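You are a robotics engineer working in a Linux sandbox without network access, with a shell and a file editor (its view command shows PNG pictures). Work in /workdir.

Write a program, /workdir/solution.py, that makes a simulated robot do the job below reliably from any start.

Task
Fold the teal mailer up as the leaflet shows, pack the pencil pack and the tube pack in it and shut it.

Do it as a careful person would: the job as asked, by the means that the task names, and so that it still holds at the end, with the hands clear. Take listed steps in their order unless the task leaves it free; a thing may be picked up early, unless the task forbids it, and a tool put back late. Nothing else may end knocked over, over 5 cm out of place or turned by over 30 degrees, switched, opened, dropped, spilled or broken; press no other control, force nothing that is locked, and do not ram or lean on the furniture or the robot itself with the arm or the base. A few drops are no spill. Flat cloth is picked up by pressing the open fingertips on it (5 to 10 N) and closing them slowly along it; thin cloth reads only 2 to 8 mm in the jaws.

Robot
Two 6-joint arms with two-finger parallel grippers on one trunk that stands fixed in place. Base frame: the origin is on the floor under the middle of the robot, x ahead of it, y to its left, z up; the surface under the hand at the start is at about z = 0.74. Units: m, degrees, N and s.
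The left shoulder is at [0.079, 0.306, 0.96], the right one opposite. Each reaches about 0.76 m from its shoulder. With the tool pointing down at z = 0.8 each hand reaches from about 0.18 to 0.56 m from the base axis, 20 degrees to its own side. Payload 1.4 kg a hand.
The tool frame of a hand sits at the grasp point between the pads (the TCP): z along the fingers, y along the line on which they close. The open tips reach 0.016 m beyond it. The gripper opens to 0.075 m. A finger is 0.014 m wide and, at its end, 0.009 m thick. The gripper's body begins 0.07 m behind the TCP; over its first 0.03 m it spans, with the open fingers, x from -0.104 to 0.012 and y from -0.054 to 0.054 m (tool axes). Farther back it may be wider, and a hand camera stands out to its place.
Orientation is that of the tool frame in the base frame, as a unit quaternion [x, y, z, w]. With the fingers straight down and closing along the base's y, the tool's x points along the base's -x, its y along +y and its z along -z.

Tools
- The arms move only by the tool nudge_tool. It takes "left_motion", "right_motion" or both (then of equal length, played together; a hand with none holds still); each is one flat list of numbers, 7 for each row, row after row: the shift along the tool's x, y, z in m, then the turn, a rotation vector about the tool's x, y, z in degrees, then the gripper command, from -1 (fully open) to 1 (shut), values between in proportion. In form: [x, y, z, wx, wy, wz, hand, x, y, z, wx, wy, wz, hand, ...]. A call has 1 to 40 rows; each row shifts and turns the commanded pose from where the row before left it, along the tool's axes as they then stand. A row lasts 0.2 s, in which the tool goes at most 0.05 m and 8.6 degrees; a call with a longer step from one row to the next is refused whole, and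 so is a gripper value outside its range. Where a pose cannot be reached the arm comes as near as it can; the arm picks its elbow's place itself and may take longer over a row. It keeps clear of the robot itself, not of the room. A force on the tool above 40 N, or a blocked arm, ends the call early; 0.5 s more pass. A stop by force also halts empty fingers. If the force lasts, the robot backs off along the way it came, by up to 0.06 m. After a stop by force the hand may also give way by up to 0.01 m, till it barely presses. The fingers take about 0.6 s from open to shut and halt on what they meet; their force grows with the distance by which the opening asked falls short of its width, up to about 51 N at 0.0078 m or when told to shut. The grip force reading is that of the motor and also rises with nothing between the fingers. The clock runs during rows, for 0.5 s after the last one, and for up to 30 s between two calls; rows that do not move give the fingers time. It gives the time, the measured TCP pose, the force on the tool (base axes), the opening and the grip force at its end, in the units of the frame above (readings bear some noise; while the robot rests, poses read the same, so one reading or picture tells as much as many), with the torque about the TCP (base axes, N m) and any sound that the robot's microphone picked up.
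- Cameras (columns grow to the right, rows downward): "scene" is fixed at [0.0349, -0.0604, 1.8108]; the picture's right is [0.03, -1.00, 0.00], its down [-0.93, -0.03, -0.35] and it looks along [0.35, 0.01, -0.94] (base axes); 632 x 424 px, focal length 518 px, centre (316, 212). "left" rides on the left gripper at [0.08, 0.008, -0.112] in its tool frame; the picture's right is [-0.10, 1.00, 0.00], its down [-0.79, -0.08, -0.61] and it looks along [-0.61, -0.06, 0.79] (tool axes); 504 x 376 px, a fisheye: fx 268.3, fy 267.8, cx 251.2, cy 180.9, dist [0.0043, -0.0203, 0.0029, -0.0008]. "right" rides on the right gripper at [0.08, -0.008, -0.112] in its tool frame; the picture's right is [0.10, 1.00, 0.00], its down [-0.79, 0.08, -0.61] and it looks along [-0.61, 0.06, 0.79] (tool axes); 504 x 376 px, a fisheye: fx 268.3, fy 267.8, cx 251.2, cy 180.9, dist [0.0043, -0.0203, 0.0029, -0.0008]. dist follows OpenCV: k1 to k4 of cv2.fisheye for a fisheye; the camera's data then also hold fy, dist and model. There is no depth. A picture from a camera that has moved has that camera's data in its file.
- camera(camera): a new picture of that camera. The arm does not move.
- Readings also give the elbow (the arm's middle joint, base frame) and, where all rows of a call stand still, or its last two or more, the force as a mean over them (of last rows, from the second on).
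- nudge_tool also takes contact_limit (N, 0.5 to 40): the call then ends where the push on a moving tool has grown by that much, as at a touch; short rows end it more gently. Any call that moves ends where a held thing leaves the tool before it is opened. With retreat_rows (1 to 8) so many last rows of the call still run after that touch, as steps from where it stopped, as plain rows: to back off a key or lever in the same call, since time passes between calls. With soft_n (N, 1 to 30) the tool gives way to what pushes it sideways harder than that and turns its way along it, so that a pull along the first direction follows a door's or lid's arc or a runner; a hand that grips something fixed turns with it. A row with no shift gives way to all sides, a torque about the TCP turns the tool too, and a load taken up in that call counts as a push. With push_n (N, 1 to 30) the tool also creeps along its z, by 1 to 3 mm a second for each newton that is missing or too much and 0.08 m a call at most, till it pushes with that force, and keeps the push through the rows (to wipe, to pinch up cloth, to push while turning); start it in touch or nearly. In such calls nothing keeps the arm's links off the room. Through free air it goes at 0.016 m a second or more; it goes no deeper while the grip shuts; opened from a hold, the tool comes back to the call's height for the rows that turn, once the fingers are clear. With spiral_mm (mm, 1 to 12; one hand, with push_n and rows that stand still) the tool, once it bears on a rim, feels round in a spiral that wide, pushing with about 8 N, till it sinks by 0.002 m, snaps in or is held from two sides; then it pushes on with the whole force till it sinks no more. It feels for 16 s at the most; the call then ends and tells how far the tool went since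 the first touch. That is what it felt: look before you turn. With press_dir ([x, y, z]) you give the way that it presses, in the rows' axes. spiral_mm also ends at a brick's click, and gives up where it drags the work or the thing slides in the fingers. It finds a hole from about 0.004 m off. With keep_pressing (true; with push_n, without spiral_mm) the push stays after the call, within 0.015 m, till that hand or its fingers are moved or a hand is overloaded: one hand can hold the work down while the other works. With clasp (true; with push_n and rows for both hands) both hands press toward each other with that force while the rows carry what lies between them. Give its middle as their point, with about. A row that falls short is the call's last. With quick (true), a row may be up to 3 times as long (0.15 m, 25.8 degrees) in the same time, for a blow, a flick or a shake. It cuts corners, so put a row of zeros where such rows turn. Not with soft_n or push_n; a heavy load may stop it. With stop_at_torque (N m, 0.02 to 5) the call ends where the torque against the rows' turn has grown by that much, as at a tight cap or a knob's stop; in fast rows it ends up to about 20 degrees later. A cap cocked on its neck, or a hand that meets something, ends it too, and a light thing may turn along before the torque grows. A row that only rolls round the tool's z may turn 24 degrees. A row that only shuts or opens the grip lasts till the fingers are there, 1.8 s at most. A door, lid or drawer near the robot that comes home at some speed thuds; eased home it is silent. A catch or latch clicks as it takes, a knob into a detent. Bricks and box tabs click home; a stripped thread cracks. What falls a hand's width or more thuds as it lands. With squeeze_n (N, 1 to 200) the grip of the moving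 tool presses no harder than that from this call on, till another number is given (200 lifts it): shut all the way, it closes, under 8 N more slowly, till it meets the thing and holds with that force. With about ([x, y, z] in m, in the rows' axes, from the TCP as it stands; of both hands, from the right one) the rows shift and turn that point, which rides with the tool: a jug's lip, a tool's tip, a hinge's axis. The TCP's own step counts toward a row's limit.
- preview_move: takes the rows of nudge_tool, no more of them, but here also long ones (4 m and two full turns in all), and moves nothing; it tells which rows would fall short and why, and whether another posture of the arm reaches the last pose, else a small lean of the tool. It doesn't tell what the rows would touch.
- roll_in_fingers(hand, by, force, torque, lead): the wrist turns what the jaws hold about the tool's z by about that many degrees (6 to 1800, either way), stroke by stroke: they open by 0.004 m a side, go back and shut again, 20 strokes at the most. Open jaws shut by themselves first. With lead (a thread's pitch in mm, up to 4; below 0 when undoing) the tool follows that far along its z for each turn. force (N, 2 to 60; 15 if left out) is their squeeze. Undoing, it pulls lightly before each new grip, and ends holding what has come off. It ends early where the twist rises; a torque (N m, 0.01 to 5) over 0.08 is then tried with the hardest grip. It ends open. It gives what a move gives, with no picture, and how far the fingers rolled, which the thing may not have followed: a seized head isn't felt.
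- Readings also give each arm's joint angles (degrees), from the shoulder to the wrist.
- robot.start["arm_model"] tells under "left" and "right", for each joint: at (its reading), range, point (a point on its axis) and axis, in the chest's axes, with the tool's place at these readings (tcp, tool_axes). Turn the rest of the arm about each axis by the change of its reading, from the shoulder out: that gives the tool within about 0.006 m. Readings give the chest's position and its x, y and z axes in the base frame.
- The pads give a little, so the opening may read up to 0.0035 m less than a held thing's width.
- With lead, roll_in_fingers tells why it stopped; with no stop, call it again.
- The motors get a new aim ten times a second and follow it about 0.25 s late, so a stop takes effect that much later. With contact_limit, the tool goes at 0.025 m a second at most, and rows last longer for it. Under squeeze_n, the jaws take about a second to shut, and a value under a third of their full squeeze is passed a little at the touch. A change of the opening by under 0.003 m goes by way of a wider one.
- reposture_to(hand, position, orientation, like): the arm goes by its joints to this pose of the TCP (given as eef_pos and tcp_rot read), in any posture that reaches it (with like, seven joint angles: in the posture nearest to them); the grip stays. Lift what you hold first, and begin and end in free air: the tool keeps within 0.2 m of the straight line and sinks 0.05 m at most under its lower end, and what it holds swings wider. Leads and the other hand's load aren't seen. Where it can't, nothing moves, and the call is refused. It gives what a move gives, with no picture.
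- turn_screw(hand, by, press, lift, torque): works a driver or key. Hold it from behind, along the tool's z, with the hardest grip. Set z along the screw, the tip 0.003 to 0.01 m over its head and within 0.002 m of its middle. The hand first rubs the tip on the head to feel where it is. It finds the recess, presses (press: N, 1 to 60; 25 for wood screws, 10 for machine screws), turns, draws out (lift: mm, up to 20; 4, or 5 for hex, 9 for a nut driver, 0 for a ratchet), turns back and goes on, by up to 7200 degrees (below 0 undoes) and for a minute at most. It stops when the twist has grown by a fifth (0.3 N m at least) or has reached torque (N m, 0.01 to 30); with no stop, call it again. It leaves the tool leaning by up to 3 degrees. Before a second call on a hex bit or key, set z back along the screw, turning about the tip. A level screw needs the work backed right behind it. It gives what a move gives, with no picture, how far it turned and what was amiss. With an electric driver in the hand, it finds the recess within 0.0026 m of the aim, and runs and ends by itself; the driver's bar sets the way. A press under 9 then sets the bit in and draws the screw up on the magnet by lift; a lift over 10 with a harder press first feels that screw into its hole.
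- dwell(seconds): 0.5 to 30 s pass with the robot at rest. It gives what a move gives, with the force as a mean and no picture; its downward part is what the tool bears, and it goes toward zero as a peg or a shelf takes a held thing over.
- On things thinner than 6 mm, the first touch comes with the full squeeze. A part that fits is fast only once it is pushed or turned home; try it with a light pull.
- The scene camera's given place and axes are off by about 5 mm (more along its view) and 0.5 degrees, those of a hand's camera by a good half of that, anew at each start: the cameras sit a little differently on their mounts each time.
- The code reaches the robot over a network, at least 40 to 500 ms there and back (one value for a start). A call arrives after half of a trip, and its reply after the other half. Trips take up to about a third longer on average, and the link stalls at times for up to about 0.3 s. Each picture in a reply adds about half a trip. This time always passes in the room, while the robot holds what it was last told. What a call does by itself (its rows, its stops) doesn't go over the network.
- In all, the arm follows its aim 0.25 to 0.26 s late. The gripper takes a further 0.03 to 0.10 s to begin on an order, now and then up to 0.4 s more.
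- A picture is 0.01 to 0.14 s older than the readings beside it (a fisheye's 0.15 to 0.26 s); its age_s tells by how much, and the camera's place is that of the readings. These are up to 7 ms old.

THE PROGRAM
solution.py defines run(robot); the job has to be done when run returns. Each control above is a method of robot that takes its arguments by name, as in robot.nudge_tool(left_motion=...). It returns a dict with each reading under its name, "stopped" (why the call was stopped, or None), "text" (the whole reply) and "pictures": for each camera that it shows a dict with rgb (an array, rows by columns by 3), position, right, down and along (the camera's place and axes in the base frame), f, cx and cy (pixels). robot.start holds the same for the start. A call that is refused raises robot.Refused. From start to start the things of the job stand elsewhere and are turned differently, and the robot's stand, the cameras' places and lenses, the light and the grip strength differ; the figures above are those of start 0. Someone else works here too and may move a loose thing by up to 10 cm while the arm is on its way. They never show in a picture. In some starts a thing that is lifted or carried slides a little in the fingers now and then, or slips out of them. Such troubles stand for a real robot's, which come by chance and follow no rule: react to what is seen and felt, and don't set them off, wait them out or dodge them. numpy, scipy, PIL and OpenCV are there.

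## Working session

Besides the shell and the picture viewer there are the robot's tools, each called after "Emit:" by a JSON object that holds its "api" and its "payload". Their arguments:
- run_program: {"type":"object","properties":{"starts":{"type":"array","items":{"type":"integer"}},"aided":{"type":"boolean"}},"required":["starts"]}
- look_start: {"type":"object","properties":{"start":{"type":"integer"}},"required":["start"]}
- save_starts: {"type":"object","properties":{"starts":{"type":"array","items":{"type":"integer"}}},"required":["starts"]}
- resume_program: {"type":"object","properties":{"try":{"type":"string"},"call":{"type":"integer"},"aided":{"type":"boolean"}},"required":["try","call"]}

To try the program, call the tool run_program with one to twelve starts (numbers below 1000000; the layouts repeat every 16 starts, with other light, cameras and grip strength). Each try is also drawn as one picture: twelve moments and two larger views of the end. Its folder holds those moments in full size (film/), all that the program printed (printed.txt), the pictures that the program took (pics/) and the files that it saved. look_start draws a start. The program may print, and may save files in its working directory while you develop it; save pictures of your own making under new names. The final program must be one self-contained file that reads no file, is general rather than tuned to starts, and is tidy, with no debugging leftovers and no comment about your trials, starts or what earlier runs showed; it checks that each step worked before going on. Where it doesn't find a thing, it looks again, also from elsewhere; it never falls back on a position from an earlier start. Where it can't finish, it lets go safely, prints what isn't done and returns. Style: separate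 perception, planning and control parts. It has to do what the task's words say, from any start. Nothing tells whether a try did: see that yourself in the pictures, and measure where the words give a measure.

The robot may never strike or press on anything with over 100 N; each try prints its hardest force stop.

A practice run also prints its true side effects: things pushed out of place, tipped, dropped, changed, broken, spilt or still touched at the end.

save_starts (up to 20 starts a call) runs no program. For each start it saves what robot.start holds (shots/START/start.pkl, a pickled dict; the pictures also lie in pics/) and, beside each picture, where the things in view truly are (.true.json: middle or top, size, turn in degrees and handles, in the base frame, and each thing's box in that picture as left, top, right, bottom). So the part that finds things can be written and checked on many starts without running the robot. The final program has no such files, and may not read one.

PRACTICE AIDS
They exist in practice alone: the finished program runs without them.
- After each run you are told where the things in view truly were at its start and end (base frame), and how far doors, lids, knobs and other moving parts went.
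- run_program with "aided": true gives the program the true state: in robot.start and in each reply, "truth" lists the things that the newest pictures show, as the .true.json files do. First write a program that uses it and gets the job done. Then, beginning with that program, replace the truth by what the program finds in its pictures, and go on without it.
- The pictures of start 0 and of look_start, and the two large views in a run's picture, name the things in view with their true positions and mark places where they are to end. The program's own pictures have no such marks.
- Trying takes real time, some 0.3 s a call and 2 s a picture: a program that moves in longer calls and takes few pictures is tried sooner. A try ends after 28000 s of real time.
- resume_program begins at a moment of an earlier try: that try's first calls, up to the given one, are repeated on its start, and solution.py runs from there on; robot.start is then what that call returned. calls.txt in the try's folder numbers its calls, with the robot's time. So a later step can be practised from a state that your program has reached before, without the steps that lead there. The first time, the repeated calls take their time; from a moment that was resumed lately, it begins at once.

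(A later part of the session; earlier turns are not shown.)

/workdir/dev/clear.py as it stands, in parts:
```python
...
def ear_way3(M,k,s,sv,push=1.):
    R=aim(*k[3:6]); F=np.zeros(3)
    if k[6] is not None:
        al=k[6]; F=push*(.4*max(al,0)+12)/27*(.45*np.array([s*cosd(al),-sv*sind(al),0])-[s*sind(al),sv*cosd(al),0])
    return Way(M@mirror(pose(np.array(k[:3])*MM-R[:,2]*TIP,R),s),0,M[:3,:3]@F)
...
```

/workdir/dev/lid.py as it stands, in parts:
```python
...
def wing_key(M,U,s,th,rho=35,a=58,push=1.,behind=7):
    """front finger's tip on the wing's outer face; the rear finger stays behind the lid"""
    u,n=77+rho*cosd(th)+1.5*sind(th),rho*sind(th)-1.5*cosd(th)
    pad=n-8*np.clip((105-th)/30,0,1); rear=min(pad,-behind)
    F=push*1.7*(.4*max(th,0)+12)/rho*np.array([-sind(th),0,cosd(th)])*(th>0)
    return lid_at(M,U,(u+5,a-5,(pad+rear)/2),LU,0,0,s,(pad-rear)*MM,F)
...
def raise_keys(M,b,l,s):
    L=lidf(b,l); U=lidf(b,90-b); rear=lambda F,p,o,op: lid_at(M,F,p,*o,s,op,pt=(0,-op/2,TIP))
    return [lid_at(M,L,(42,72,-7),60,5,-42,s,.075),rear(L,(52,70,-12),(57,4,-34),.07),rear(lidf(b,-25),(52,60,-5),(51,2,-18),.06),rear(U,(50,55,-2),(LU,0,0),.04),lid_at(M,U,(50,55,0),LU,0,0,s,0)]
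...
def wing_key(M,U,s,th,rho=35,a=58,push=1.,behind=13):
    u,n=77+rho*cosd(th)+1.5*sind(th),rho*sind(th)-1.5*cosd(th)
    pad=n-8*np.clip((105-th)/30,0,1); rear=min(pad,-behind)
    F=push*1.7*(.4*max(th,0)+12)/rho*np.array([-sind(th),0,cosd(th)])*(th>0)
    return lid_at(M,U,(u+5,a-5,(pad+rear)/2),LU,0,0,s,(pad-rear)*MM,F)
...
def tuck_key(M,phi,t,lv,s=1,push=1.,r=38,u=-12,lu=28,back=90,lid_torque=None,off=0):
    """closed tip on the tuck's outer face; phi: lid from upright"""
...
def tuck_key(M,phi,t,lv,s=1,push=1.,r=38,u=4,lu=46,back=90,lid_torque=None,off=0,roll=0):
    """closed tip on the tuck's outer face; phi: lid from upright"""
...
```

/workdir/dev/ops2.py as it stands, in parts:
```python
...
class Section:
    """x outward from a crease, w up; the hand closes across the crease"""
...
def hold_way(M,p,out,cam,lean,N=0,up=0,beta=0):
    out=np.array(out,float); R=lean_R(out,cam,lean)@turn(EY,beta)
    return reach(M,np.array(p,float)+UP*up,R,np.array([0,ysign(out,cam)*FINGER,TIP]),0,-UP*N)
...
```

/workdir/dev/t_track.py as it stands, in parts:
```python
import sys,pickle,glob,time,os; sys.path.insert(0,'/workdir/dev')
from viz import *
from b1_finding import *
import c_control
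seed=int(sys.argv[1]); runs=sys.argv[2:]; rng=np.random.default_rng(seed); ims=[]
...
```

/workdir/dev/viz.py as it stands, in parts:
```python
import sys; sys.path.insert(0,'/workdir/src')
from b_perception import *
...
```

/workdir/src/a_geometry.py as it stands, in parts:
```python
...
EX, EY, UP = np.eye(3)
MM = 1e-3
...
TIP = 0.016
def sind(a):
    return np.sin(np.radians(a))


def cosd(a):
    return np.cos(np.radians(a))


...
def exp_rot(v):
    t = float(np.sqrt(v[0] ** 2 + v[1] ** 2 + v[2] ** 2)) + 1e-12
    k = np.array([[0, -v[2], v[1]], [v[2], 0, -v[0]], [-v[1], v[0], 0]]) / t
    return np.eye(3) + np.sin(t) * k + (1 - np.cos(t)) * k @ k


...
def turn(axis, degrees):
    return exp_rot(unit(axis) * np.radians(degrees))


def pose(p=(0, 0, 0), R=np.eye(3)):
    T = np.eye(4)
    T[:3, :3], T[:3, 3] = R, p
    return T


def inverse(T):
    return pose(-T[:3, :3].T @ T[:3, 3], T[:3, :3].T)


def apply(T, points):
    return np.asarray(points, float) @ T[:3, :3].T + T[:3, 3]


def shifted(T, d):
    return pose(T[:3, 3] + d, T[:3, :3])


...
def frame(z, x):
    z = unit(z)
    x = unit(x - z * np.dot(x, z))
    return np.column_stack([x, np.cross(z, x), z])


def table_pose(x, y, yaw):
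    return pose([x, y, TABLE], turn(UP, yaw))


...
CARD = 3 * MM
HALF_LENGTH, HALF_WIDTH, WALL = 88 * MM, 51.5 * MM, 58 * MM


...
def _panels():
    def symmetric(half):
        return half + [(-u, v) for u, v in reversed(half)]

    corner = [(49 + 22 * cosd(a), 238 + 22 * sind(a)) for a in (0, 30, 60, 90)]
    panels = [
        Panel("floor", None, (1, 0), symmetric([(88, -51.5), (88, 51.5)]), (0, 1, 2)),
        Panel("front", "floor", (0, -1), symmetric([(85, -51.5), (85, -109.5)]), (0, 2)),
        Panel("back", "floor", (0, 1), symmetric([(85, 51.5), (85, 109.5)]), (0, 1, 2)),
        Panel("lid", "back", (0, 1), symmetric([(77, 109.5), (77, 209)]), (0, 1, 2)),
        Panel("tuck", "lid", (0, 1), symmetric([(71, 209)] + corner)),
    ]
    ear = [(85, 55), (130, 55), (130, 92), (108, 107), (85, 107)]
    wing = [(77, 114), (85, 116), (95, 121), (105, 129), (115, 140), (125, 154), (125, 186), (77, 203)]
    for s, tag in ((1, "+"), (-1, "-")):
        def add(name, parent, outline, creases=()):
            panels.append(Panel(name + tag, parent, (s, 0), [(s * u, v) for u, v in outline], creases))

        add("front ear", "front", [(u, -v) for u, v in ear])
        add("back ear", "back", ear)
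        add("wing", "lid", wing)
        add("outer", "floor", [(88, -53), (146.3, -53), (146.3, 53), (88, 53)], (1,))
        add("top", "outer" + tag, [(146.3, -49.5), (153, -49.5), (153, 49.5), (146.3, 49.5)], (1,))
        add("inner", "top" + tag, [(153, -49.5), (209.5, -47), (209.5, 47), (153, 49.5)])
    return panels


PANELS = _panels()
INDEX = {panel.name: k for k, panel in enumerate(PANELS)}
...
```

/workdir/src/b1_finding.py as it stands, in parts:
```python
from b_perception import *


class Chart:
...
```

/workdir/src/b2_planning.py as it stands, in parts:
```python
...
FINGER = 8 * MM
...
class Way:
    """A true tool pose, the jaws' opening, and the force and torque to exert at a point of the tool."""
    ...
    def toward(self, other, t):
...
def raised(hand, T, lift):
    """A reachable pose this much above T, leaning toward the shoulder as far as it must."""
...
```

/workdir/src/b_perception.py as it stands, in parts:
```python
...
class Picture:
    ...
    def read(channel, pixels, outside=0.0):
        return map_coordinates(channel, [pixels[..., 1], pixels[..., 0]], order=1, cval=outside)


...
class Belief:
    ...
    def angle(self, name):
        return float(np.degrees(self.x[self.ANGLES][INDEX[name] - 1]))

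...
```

```bash
cd /workdir
python - <<'E'
s=open('/workdir/src/b2_planning.py').read()
s=s.replace('from b_perception import *\nfrom scipy.spatial import ConvexHull\n','from b1_finding import *\n')
open('/workdir/src/b2_planning.py','w').write(s)
E
cat > src/b3_strokes.py <<'E'
from b2_planning import *


def aim(lean_u, lean_v, roll):
    """A hand that points down, leans toward +u and +v, and has its camera at the azimuth roll."""
    return exp_rot(np.radians([-lean_v, lean_u, 0])) @ frame(-UP, np.array([cosd(roll), sind(roll), 0]))


def at(M, p, R, side=1, opening=0, force=(0, 0, 0), point=(0, 0, TIP)):
    """The way that puts a point of the tool at p in the frame M, mirrored in u for side -1; p and opening in mm."""
    flip, handed = np.array([side, 1, 1]), np.array([1, side, 1])
    point = np.array(point) * handed
    R = flip[:, None] * R * handed
    T = pose(np.array(p) * MM * flip - R @ point, R)
    return Way(M @ T, opening * MM, M[:3, :3] @ (np.array(force) * flip), point)


def backed(way, back, up=0.0):
    """The way drawn back along the fingers and raised."""
    return Way(shifted(way.T, UP * up - way.T[:3, 2] * back), way.opening)


def ray(degrees):
    return np.array([cosd(degrees), sind(degrees)])


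def tip_corners(R):
    """The corners of the shut fingertips from their middle, in mm."""
    return np.array([[x, y, 0] for x in (-7, 7) for y in (-8, 8)]) @ R.T


class Handle:
    """A place on a flap's free edge and how a hand is turned to it. x runs outward from the crease, in mm."""

    PLACES = {"front": (-60, -30, 30, 60), "tuck": (-35, 0, 35), "inner+": (-30, 30), "inner-": (-30, 30)}
    PRESS = 26

    def __init__(self, name, hand, sense, along, pitch=0):
        panel = PANELS[INDEX[name]]
        out = np.cross(UP, panel.axis)
        self.name, self.hand, self.sense, self.along, self.pitch = name, hand, sense, along, pitch
        self.length = ((panel.outline - panel.hinge) @ out).max() / MM
        self.frame = pose(panel.hinge + panel.axis * along * MM, np.column_stack([out, -panel.axis, UP]))

    def way(self, M, x, w, lean, offset=0, opening=0, force=(0, 0)):
        """The fingertips' middle, or a point offset outward from it, at x and w; the hand leans outward."""
        R = aim(lean, 0, -90 * self.sense) @ turn(EY, self.pitch)
        return at(M @ self.frame, (x, 0, w), R, 1, opening, (force[0], 0, force[1]), (0, -self.sense * offset * MM, TIP))

    def where(self, M, T, offset):
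        return apply(inverse(M @ self.frame) @ T, [0, -self.sense * offset * MM, TIP])[::2] / MM

    def held(self, M, angle, depth, opening=0, up=0, press=0):
        x, w = (self.length - depth) * ray(angle)
        return self.way(M, x, w + 1.5 + up, 90 - angle, 0, opening, (0, -press))

    def pinch_ways(self, M, lift):
        """The extremes of a pinch: one finger presses beside the crease while the other lifts the edge."""
        x, heel = self.length - 77, -45.5
        return [self.way(M, x, 70, 2.5, heel, 75)] + [self.way(M, x, 0, lean, heel, 75, (0, -self.PRESS)) for lean in (2.5, -lift / 2, -lift)]

    def entry(self, M, angle, depth):
        """The ways by which the jaws close on the flap from this angle, and the angle at which they hold it."""
        if angle >= 40:
            x, w = (self.length - depth / 2) * cosd(angle), (self.length - depth) * sind(angle)
            above = [self.way(M, x, w + up, 2, 0, 40) for up in (60, 40, 0)]
            astride = self.way(M, x, w, 2, 0, 24).toward(self.held(M, 88, depth, 24), 0.3)
            return above + [astride, self.held(M, 88, depth, 12), self.held(M, 88, depth)], 88
        x, w = self.length * ray(angle) + [8.3 - 0.62 * depth, -6.9 - 0.79 * depth]
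        w = max(w, 5.5)
        beside = [self.way(M, x + out, w + up, 38, 26, 36) for out, up in ((30, 65), (30, 8), (25, 0), (0, 0))]
        return beside + [self.way(M, x, w + 2, 38, 13, 10), self.held(M, 57, depth, 5), self.held(M, 62, depth)], 62


def back_wall_ways(M, handle):
    """With the tuck clamped: pull back wall and lid up taut; then, clamped on the lid, fold the wall over and back."""
    def chain(wall, lid, tuck, beyond, opening=0, pull=0):
        x, w = 58 * ray(wall) + 99.5 * ray(lid) + beyond * ray(tuck)
        return handle.way(M, x, w + 1.5, 90 - tuck, 0, opening, pull * ray(lid))

    def deep(wall, push, opening=0, beyond=-24):
        lid = 44 + (wall - 42) * 0.22
        return chain(wall, lid, lid, beyond, opening, -push)

    return {"pull": [chain(t, t, max(57, t), 33, pull=4) for t in (5, 15, 30, 45, 60, 70, 80)],
            "lower": [chain(t, t, max(48, t), 33, pull=2) for t in (65, 52, 42)],
            "open": [chain(42, 44, 46, 33, 40)], "slide": [deep(42, 0, 40)], "clamp": [deep(42, 0)],
            "fold": [deep(*key) for key in ((55, 0), (70, 0), (85, 0), (100, 0), (115, 2), (130, 4), (142, 5), (150, 8))],
            "crease": [deep(*key) for key in ((158, 12), (165, 16), (170, 22))],
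            "stand": [deep(*key) for key in ((160, 10), (145, 4), (130, 0), (115, 0), (100, 0), (92, 0))],
            "free": [deep(92, 0, 70)], "leave": [deep(92, 0, 70, 70)]}


def floor_hold(M, side, up=0, press=0):
    return at(M, (20, -20, 3 + up), aim(0, -28, 0), side, 0, (0, 0, -press), (0, FINGER, TIP))


def front_hold(M, side, u, w, lean, opening=0, press=0):
    return at(M, (u, -51.5, w), aim(lean, 0, 0), side, opening, (0, 0, -press))


# Fingertip u, v, w; the hand's leans and roll; the ear's angle where it is being pushed.
EAR_KEYS = {
    "back": [(160, 104, 60, 55, 0, -86, None), (140, 104, 27, 60, 4, -84, None), (103, 102, 24, 61, 4, -82, None),
             (105, 72, 24, 60, 2, -86, -20), (116, 49, 23, 55, 0, -90, 20), (109, 30, 22, 50, -14, -100, 60),
             (89, 19, 21, 44, -24, -114, 100), (70, 23, 21, 44, -28, -124, 135), (59, 31, 21, 42, -28, -136, 162)],
    "front": [(126, -85, 70, 35, -16, -134, None), (117, -78, 20, 35, -14, -134, None),
              (119, -50, 20, 35, -14, -136, 20), (109, -29, 20, 35, -12, -144, 60),
              (89, -19, 20, 33, -5, -152, 100), (69, -23, 19, 35, 3, -154, 135), (58, -32, 19, 35, 10, -154, 162)]}


def ear_ways(M, side, wall):
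    """A shut fingertip gets behind an ear, sweeps it in well past square, and leaves."""
    keys, sense = EAR_KEYS[wall], 1 if wall == "back" else -1

    def way(key, push=True):
        force, a = np.zeros(3), key[6]
        if push and a is not None:
            along, across = np.array([cosd(a), -sense * sind(a), 0]), np.array([sind(a), sense * cosd(a), 0])
            force = (0.4 * max(a, 0) + 12) / 27 * (0.45 * along - across)
        return at(M, key[:3], aim(*key[3:6]), side, 0, force)

    behind = sum(key[6] is None for key in keys)
    leave = [keys[-2], keys[-3], (112, sense * 24, 24, *keys[-4][3:]), (125, sense * 10, 76, *keys[-4][3:])]
    return {"above": [way(keys[0])], "behind": [way(key) for key in keys[1:behind]],
            "hook": [way(key) for key in keys[behind:-4]], "sweep": [way(key) for key in keys[-4:]],
            "leave": [way(key, False) for key in leave]}


def ear_grip(M, side, wall, opening, up=0, press=0):
    """Jaws astride the back ear, with the back wall at this angle."""
    R = turn(EX, wall - 90)
    return at(M, R @ [0, -24, 40] + [85, 51.5, 1.5 + up], R @ aim(0, -25, -90), side, opening, (0, -press / 2, -press))


# The three creases of a side flap; the fingertip's distance along the inner wall; lean; opening; push.
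SIDE_KEYS = [(26, 14, 6, 38, 42, 0, 0.6), (45, 20, 9, 38, 40, 0, 0.8), (72, 25, 10, 37, 38, 20, 1), (90, 42, 15, 35, 35, 42, 1.5),
             (90, 72, 20, 32, 32, 50, 2), (90, 85, 37, 34, 18, 45, 2.5), (90, 88, 57, 38, 2, 36, 2.5), (90, 86, 71, 41, -8, 33, 2),
             (90, 80, 100, 42, -8, 15.5, 0), (90, 85, 95, 42, 0, 9.7, 0)]


def side_way(M, side, key):
    """The inner finger on the inner wall, the other finger keeping outside the outer wall."""
    outer, top, inner, along, lean, opening, push = key
    normal = np.insert(ray(outer + top + inner - 90), 1, 0)
    u, w = [88, 1.5] + 58.3 * ray(outer) + 6.7 * ray(outer + top) + along * ray(outer + top + inner)
    R = turn(EY, lean) @ aim(0, -12, -90)
    corner = min((np.array([0, opening / 2 + y, 0]) for y in (0, 8)), key=lambda c: R @ c @ normal)
    return at(M, [u, -10, w] + 1.5 * normal - R @ corner, R, side, opening, -push * normal)


def side_tip(M, side, u, w):
    return at(M, (u, -10, w), turn(EY, 42) @ aim(0, -12, -90), side)


def tilted(M, side, degrees):
    """The mailer raised on this side, about the other end of its floor."""
    edge, R = np.array([-side * HALF_LENGTH, 0, 0]), turn(EY, -side * degrees)
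    return M @ pose(edge - R @ edge, R)


def ridge_way(M, side, w, press=0):
    return at(M, (81, 0, w), aim(15, -12, 0), side, 0, (0, 0, -press))


def lid_frame(back, lid):
    """From the lid's crease: u, along the lid, and toward its inner face."""
    return pose(np.array([0, *([51.5, 1.5] + 58 * ray(back))]) * MM, turn(EX, back + lid))


def raise_lid_ways(M, lid):
    """Open jaws slide over the lid's right edge, stand it up and clamp it."""
    def way(frame_, p, attitude, opening, rear=True, press=0):
        point = (0, -opening / 2 * MM * rear, TIP)
        return at(M, apply(frame_, np.array(p) * MM) / MM, aim(*attitude), 1, opening, (0, 0, -press), point)

    leaning, upright = lid_frame(89, lid - 89), lid_frame(89, 1)
    return {"astride": [way(leaning, (42, 72, -7), (60, 5, -42), 75, False)],
            "raise": [way(leaning, (52, 70, -12), (57, 4, -34), 70), way(lid_frame(89, -25), (52, 60, -5), (51, 2, -18), 60),
                      way(upright, (50, 55, -2), (45, 0, 0), 40)],
            "clamp": [way(upright, (50, 55, 0), (45, 0, 0), 0)], "hold": [way(upright, (50, 55, 0), (45, 0, 0), 0, press=7)]}


class Wing:
    """How a hand rolls one of the lid's wings flat against the lid, and then holds the lid there."""

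    def __init__(self, side, lean, roll, along, clamp):
        self.side, self.lean, self.roll, self.along, self.clamp = side, lean, roll, along, clamp
        self.name, self.hand = "wing" + TAG[side], HAND_AT[side]

    def on_lid(self, M, p, lid=0, opening=0, force=(0, 0, 0)):
        L = lid_frame(90, lid)
        return at(M, apply(L, np.array(p) * MM) / MM, turn(EX, lid) @ aim(self.lean, 0, self.roll), self.side, opening, L[:3, :3] @ force)

    def key(self, M, angle, radius=35, push=1, behind=13):
        """One finger on the wing's outer face; the other keeps behind the lid."""
        u, inward = 77 + radius * cosd(angle) + 1.5 * sind(angle), radius * sind(angle) - 1.5 * cosd(angle)
        pad = inward - 8 * np.clip((105 - angle) / 30, 0, 1)
        rear = min(pad, -behind)
        force = push * (angle > 0) * 1.7 * (0.4 * angle + 12) / radius * np.array([-sind(angle), 0, cosd(angle)])
        return self.on_lid(M, (u + 7 * cosd(self.lean), self.along - 7 * sind(self.lean), (pad + rear) / 2), 0, pad - rear, force)

    def ways(self, M):
        return {"above": [backed(self.key(M, -20), 0.015, 0.04)], "behind": [self.key(M, -20)],
                "turn": [self.key(M, *key) for key in ((5, 34), (25, 36), (45, 39), (65, 39))],
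                "roll": [self.key(M, angle) for angle in (85, 105, 125)],
                "clamp": [self.key(M, 140, 30, behind=10), self.on_lid(M, self.clamp)],
                "hold": [self.on_lid(M, self.clamp, force=(0, -2.5, 0))],
                "leave": [self.on_lid(M, self.clamp)] + [self.key(M, angle, push=0) for angle in (140, 120, 95, 75)]
                + [Way(shifted(self.key(M, 75).T, M[:3, :3] @ [self.side * 0.05, 0, 0.04]))]}


LEFT_WING, RIGHT_WING = Wing(-1, 62, 180, 62, (60, 60, 1.5)), Wing(1, 45, 0, 58, (52, 53, 1.5))


def tuck_way(M, lid, tuck, lean, radius=38, push=1, off=0):
    """A shut fingertip on the tuck's outer face; the lid's angle counts from upright."""
    R, normal = aim(42, lean, 0), np.array([0, *ray(lid + tuck)])
    p = np.array([0, *([51.5, 59.5] + 99.5 * ray(90 + lid) + radius * ray(90 + lid + tuck))])
    force = -normal * push * (tuck > 0) * 2.7 * (0.4 * tuck + 12) / radius
    return at(M, p + normal * (1.5 + off - (tip_corners(R) @ normal).min()), R, 1, 0, force)


def steer_ways(M, lid, tuck):
    """Both hands lower the lid: the left one turns it, the right one keeps the tuck bent in."""
    finger = tuck_way(M, lid, tuck, max(-8 - lid / 4, -22), 38 - lid / 8)
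    clamp = LEFT_WING.on_lid(M, LEFT_WING.clamp, lid, force=(0, 0, (0.4 * lid + 12) / 20))
    clamp.force += -finger.force - 2 * UP
    return clamp, finger


def lid_top(M, v, w, press=0):
    return at(M, (0, v, w), aim(30, -10, 0), 1, 0, (0, 0, -press))
E
python - <<'E'
s=open('/workdir/src/a_geometry.py').read()
s=s.replace('''HALF_LENGTH, HALF_WIDTH, WALL = 88 * MM, 51.5 * MM, 58 * MM
''','''HALF_LENGTH = 88 * MM
TAG, HAND_AT = {1: "+", -1: "-"}, {1: "right", -1: "left"}
''')
s=s.replace('''    for s, tag in ((1, "+"), (-1, "-")):''','''    for s, tag in TAG.items():''')
open('/workdir/src/a_geometry.py','w').write(s)
E
cat > tmp/cmp.py <<'E'
import sys,importlib,pickle
mode=sys.argv[1]
if mode=='old':
    sys.path[:0]=['/workdir/old/dev','/workdir/old/src']
    import re,types
    src={}
    for n in ('viz','lab','ops','feas','ops2','clear','lid'):
        m=types.ModuleType(n); sys.modules[n]=m; exec(open(f'/workdir/old/dev/{n}.py').read().replace("'/workdir/","'/workdir/old/"),m.__dict__)
    from lid import *
    M=table_pose(.4,.01,-93); W=[]
    for s in (1,-1):
        W+=[ear_way3(M,k,s,1) for k in EARK['back']]+[ear_way3(M,k,s,-1) for k in EARK['front']]+[side_way(M,k,s) for k in SIDEK[1:]]+[side_tip(M,196,15,s),ear_grip(M,s,83,.034,.045,3)]
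    W+=raise_keys(M,89,-46,1)+[wing_key(M,-1,t,62,180,a=62) for t in (-20,85,125)]+[wing_key(M,1,t,45,0) for t in (-20,85,125)]+[tuck_key(M,30,114,-15,u=0,r=34)]
    for sg in (1,-1):
        S=Section('front','right',sg,.03,15); W+=[S.held(M,60,.04,.002,1),S.way(M,.06,.01,38,.026,.036,beta=15)]
        S=Section('back','right',sg,0,10); W+=[chain(S,M,30,30,57,.033,T=4)]
    W+=[hold_way(M,[.02,-.02,.003],-EY,EX,28,20)]
    pickle.dump([(w.T,w.opening,w.force) for w in W],open('/workdir/tmp/oldw.pkl','wb'))
else:
    sys.path.insert(0,'/workdir/src')
    from b3_strokes import *
    M=table_pose(.4,.01,-93); W=[]
    for s in (1,-1):
        for wall in ('back','front'):
            e=ear_ways(M,s,wall); W+=e['above']+e['behind']+e['hook']+e['sweep']
        W+=[side_way(M,s,k) for k in SIDE_KEYS]+[side_tip(M,s,196,15),ear_grip(M,s,83,34,45,3)]
    r=raise_lid_ways(M,43); W+=r['astride']+r['raise']+r['clamp']+[w.key(M,t) for w in (LEFT_WING,RIGHT_WING) for t in (-20,85,125)]+[tuck_way(M,30,114,-15,34)]
    for sg in (1,-1):
        S=Handle('front','right',sg,30,15); W+=[S.held(M,60,18,0,2,1),S.way(M,60,10,38,26,36),back_wall_ways(M,Handle('back','right',sg,0,10))['pull'][2]]
    W+=[floor_hold(M,1,0,20)]
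    for i,(w,(T,o,F)) in enumerate(zip(W,pickle.load(open('/workdir/tmp/oldw.pkl','rb')))):
        d=(abs(w.T-T).max(),abs(w.opening-o),abs(w.force-F).max())
        if max(d)>1e-5: print(i,d)
    print(len(W))
E
python tmp/cmp.py old && python tmp/cmp.py new
```

```text
75
```

```bash
cd /workdir && wc -l src/*.py dev/*.py old/dev/*.py && cat src/a_geometry.py
```

```text
   242 src/a_geometry.py
   119 src/b1_finding.py
   164 src/b2_planning.py
   233 src/b3_strokes.py
   408 src/b_perception.py
   123 src/c_control.py
    37 dev/armfit.py
    33 dev/cam.py
   166 dev/clear.py
    26 dev/feas.py
    35 dev/flatfit.py
    10 dev/flex.py
    53 dev/kin.py
    20 dev/kin0.py
    73 dev/lab.py
   215 dev/lid.py
    13 dev/mont.py
    55 dev/mountfit.py
   105 dev/ops.py
    82 dev/ops2.py
    24 dev/ortho.py
    80 dev/rig.py
    35 dev/rig2.py
   143 dev/rig3.py
    18 dev/t_find.py
    28 dev/t_track.py
    21 dev/viz.py
    37 old/dev/armfit.py
    33 old/dev/cam.py
   166 old/dev/clear.py
    26 old/dev/feas.py
    35 old/dev/flatfit.py
    10 old/dev/flex.py
    53 old/dev/kin.py
    20 old/dev/kin0.py
    73 old/dev/lab.py
   215 old/dev/lid.py
    13 old/dev/mont.py
    55 old/dev/mountfit.py
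   105 old/dev/ops.py
    82 old/dev/ops2.py
    24 old/dev/ortho.py
    80 old/dev/rig.py
    35 old/dev/rig2.py
   143 old/dev/rig3.py
    21 old/dev/viz.py
  3787 total
"""Fold the teal mailer, pack the two packs in it and shut it."""
import cv2
import numpy as np
from scipy.ndimage import map_coordinates
from scipy.optimize import least_squares
from scipy.spatial import ConvexHull
from scipy.spatial.transform import Rotation

# ======================================================================================
# Geometry
# ======================================================================================

HANDS = ("left", "right")
SIDE = {"left": 1.0, "right": -1.0}
OTHER = {"left": "right", "right": "left"}
EX, EY, UP = np.eye(3)
MM = 1e-3
TABLE = 0.74
TIP = 0.016


def sind(a):
    return np.sin(np.radians(a))


def cosd(a):
    return np.cos(np.radians(a))


def wrap(a, period=360.0):
    return (a + period / 2) % period - period / 2


def unit(v):
    v = np.asarray(v, float)
    return v / (np.linalg.norm(v, axis=-1, keepdims=True) + 1e-12)


def exp_rot(v):
    t = float(np.sqrt(v[0] ** 2 + v[1] ** 2 + v[2] ** 2)) + 1e-12
    k = np.array([[0, -v[2], v[1]], [v[2], 0, -v[0]], [-v[1], v[0], 0]]) / t
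    return np.eye(3) + np.sin(t) * k + (1 - np.cos(t)) * k @ k


def log_rot(R):
    return Rotation.from_matrix(R).as_rotvec()


def turn(axis, degrees):
    return exp_rot(unit(axis) * np.radians(degrees))


def pose(p=(0, 0, 0), R=np.eye(3)):
    T = np.eye(4)
    T[:3, :3], T[:3, 3] = R, p
    return T


def inverse(T):
    return pose(-T[:3, :3].T @ T[:3, 3], T[:3, :3].T)


def apply(T, points):
    return np.asarray(points, float) @ T[:3, :3].T + T[:3, 3]


def shifted(T, d):
    return pose(T[:3, 3] + d, T[:3, :3])


def nudged(T, twist):
    """T shifted by twist[:3] and turned about its own origin by twist[3:], in outer axes."""
    return pose(T[:3, 3] + twist[:3], exp_rot(twist[3:]) @ T[:3, :3])


def frame(z, x):
    z = unit(z)
    x = unit(x - z * np.dot(x, z))
    return np.column_stack([x, np.cross(z, x), z])


def table_pose(x, y, yaw):
    return pose([x, y, TABLE], turn(UP, yaw))


def yaw_of(T):
    return float(np.degrees(np.arctan2(T[1, 0], T[0, 0])))


def between(A, B, t):
    R = A[:3, :3] @ exp_rot(t * log_rot(A[:3, :3].T @ B[:3, :3]))
    return pose(A[:3, 3] * (1 - t) + B[:3, 3] * t, R)


def steps(A, B, shift, degrees):
    angle = np.degrees(np.linalg.norm(log_rot(A[:3, :3].T @ B[:3, :3])))
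    return max(1, int(np.ceil(max(np.linalg.norm(A[:3, 3] - B[:3, 3]) / shift, angle / degrees) - 1e-9)))


class Kinematics:
    """One arm's joint chain, all joints at zero, and its closed-form inverse."""

    LOW = np.radians([-148, -88, 2, -88, 2, -118])
    HIGH = np.radians([173, 118, 175, 88, 178, 118])

    def __init__(self, hand):
        s = self.side = SIDE[hand]
        y = 0.3 * s
        self.shoulder = np.array([0.06, y, 0.96])
        self.points = np.array([[0.06, y, 0.92], [0.08, y, 0.96], [0.08, y, 1.224],
                                [0.02, y, 1.469], [0.02, y, 1.543], [0.02, y, 1.543]])
        self.axes = np.array([[0, 0, -s], [0, 1, 0], [0, 1, 0], [0, 1, 0], [-s, 0, 0], [0, 1, 0]], float)
        self.tool = pose([0.064, y - s * 0.1663, 1.543], [[1, 0, 0], [0, 0, -s], [0, s, 0]])

    def chain(self, q):
        """The tool pose, and a point on each joint's axis with that axis."""
        T, points, axes = np.eye(4), [], []
        for p, a, angle in zip(self.points, self.axes, q):
            points.append(apply(T, p))
            axes.append(T[:3, :3] @ a)
            R = exp_rot(a * angle)
            T = T @ pose(p - R @ p, R)
        return T @ self.tool, np.array(points), np.array(axes)

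    def forward(self, q):
        return self.chain(q)[0]

    def jacobian(self, q):
        T, points, axes = self.chain(q)
        return np.vstack([np.cross(axes, T[:3, 3] - points).T, axes.T])

    def solve(self, T):
        """Joint angles for a tool pose, or None beyond the arm's length."""
        s, R = self.side, T[:3, :3]
        wrist = T[:3, 3] - 0.1663 * R[:, 2] - 0.044 * R[:, 0] - self.shoulder
        azimuth = np.arctan2(wrist[1], wrist[0])
        z = exp_rot([0, 0, -azimuth]) @ R[:, 2]
        pitch = np.arctan2(z[0], z[2]) % (2 * np.pi)
        r = np.hypot(wrist[0], wrist[1]) - 0.02 - 0.074 * np.sin(pitch)
        h = wrist[2] - 0.074 * np.cos(pitch)
        upper, fore, crank = 0.264, np.hypot(0.06, 0.245), np.arctan2(0.06, 0.245)
        c = (r * r + h * h - upper ** 2 - fore ** 2) / (2 * upper * fore)
        if abs(c) > 1:
            return None
        elbow = np.arccos(c)
        lift = np.arctan2(r, h) - np.arctan2(fore * np.sin(elbow), upper + fore * np.cos(elbow))
        q = np.array([-s * azimuth, lift, elbow + crank, pitch - lift - elbow - crank,
                      np.arccos(np.clip(-s * z[1], -1, 1)), 0.0])
        unrolled, _, axes = self.chain(q)
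        x = unrolled[:3, 0]
        q[5] = np.arctan2(np.cross(x, R[:, 0]) @ axes[5], x @ R[:, 0])
        return q

    def margin(self, T):
        """Degrees left to the nearest joint limit or to a stretched elbow."""
        q = self.solve(T)
        if q is None:
            return -90.0
        return float(np.degrees(min(np.minimum(q - self.LOW, self.HIGH - q).min(), q[2] - 0.4)))


KINEMATICS = {hand: Kinematics(hand) for hand in HANDS}


# ======================================================================================
# The mailer: u runs along its length, v toward the lid, w up
# ======================================================================================

CARD = 3 * MM
HALF_LENGTH = 88 * MM
TAG, HAND_AT = {1: "+", -1: "-"}, {1: "right", -1: "left"}


class Panel:
    """A convex piece of the blank. Its outline (mm) begins and ends on its crease."""

    def __init__(self, name, parent, outward, outline, creases=()):
        self.name, self.parent = name, parent
        self.outline = np.column_stack([np.array(outline) * MM, np.zeros(len(outline))])
        self.hinge = (self.outline[0] + self.outline[-1]) / 2
        self.axis = np.cross([*outward, 0.0], UP)
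        self.middle = self.outline.mean(0)
        self.along = unit(np.roll(self.outline, -1, 0) - self.outline)
        self.normals = np.cross(self.along, UP)
        self.normals *= np.sign(((self.outline - self.middle) * self.normals).sum(1))[:, None]
        self.creases = {len(outline) - 1, *creases}

    def contains(self, points, margin=0.0):
        return (points @ self.normals.T - (self.outline * self.normals).sum(1) < margin).all(-1)


def _panels():
    def symmetric(half):
        return half + [(-u, v) for u, v in reversed(half)]

    corner = [(49 + 22 * cosd(a), 238 + 22 * sind(a)) for a in (0, 30, 60, 90)]
    panels = [
        Panel("floor", None, (1, 0), symmetric([(88, -51.5), (88, 51.5)]), (0, 1, 2)),
        Panel("front", "floor", (0, -1), symmetric([(85, -51.5), (85, -109.5)]), (0, 2)),
        Panel("back", "floor", (0, 1), symmetric([(85, 51.5), (85, 109.5)]), (0, 1, 2)),
        Panel("lid", "back", (0, 1), symmetric([(77, 109.5), (77, 209)]), (0, 1, 2)),
        Panel("tuck", "lid", (0, 1), symmetric([(71, 209)] + corner)),
    ]
    ear = [(85, 55), (130, 55), (130, 92), (108, 107), (85, 107)]
    wing = [(77, 114), (85, 116), (95, 121), (105, 129), (115, 140), (125, 154), (125, 186), (77, 203)]
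    for s, tag in TAG.items():
        def add(name, parent, outline, creases=()):
            panels.append(Panel(name + tag, parent, (s, 0), [(s * u, v) for u, v in outline], creases))

        add("front ear", "front", [(u, -v) for u, v in ear])
        add("back ear", "back", ear)
        add("wing", "lid", wing)
        add("outer", "floor", [(88, -53), (146.3, -53), (146.3, 53), (88, 53)], (1,))
        add("top", "outer" + tag, [(146.3, -49.5), (153, -49.5), (153, 49.5), (146.3, 49.5)], (1,))
        add("inner", "top" + tag, [(153, -49.5), (209.5, -47), (209.5, 47), (153, 49.5)])
    return panels


PANELS = _panels()
INDEX = {panel.name: k for k, panel in enumerate(PANELS)}
PARENT = [INDEX.get(panel.parent, -1) for panel in PANELS]


def panel_poses(M, angles):
    """For each panel, the motion from the flat blank's mid-plane to its place; angles in radians."""
    poses = [M @ pose([0, 0, CARD / 2])]
    for panel, parent, angle in zip(PANELS[1:], PARENT[1:], angles):
        R = exp_rot(panel.axis * angle)
        poses.append(poses[parent] @ pose(panel.hinge - R @ panel.hinge, R))
    return np.array(poses)


def carried_by():
    """Which panels (rows) each crease (columns) carries."""
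    table = np.zeros((len(PANELS), len(PANELS)), bool)
    for k in range(1, len(PANELS)):
        table[k] = table[PARENT[k]]
        table[k, k] = True
    return table[:, 1:]


CARRIED = carried_by()
```

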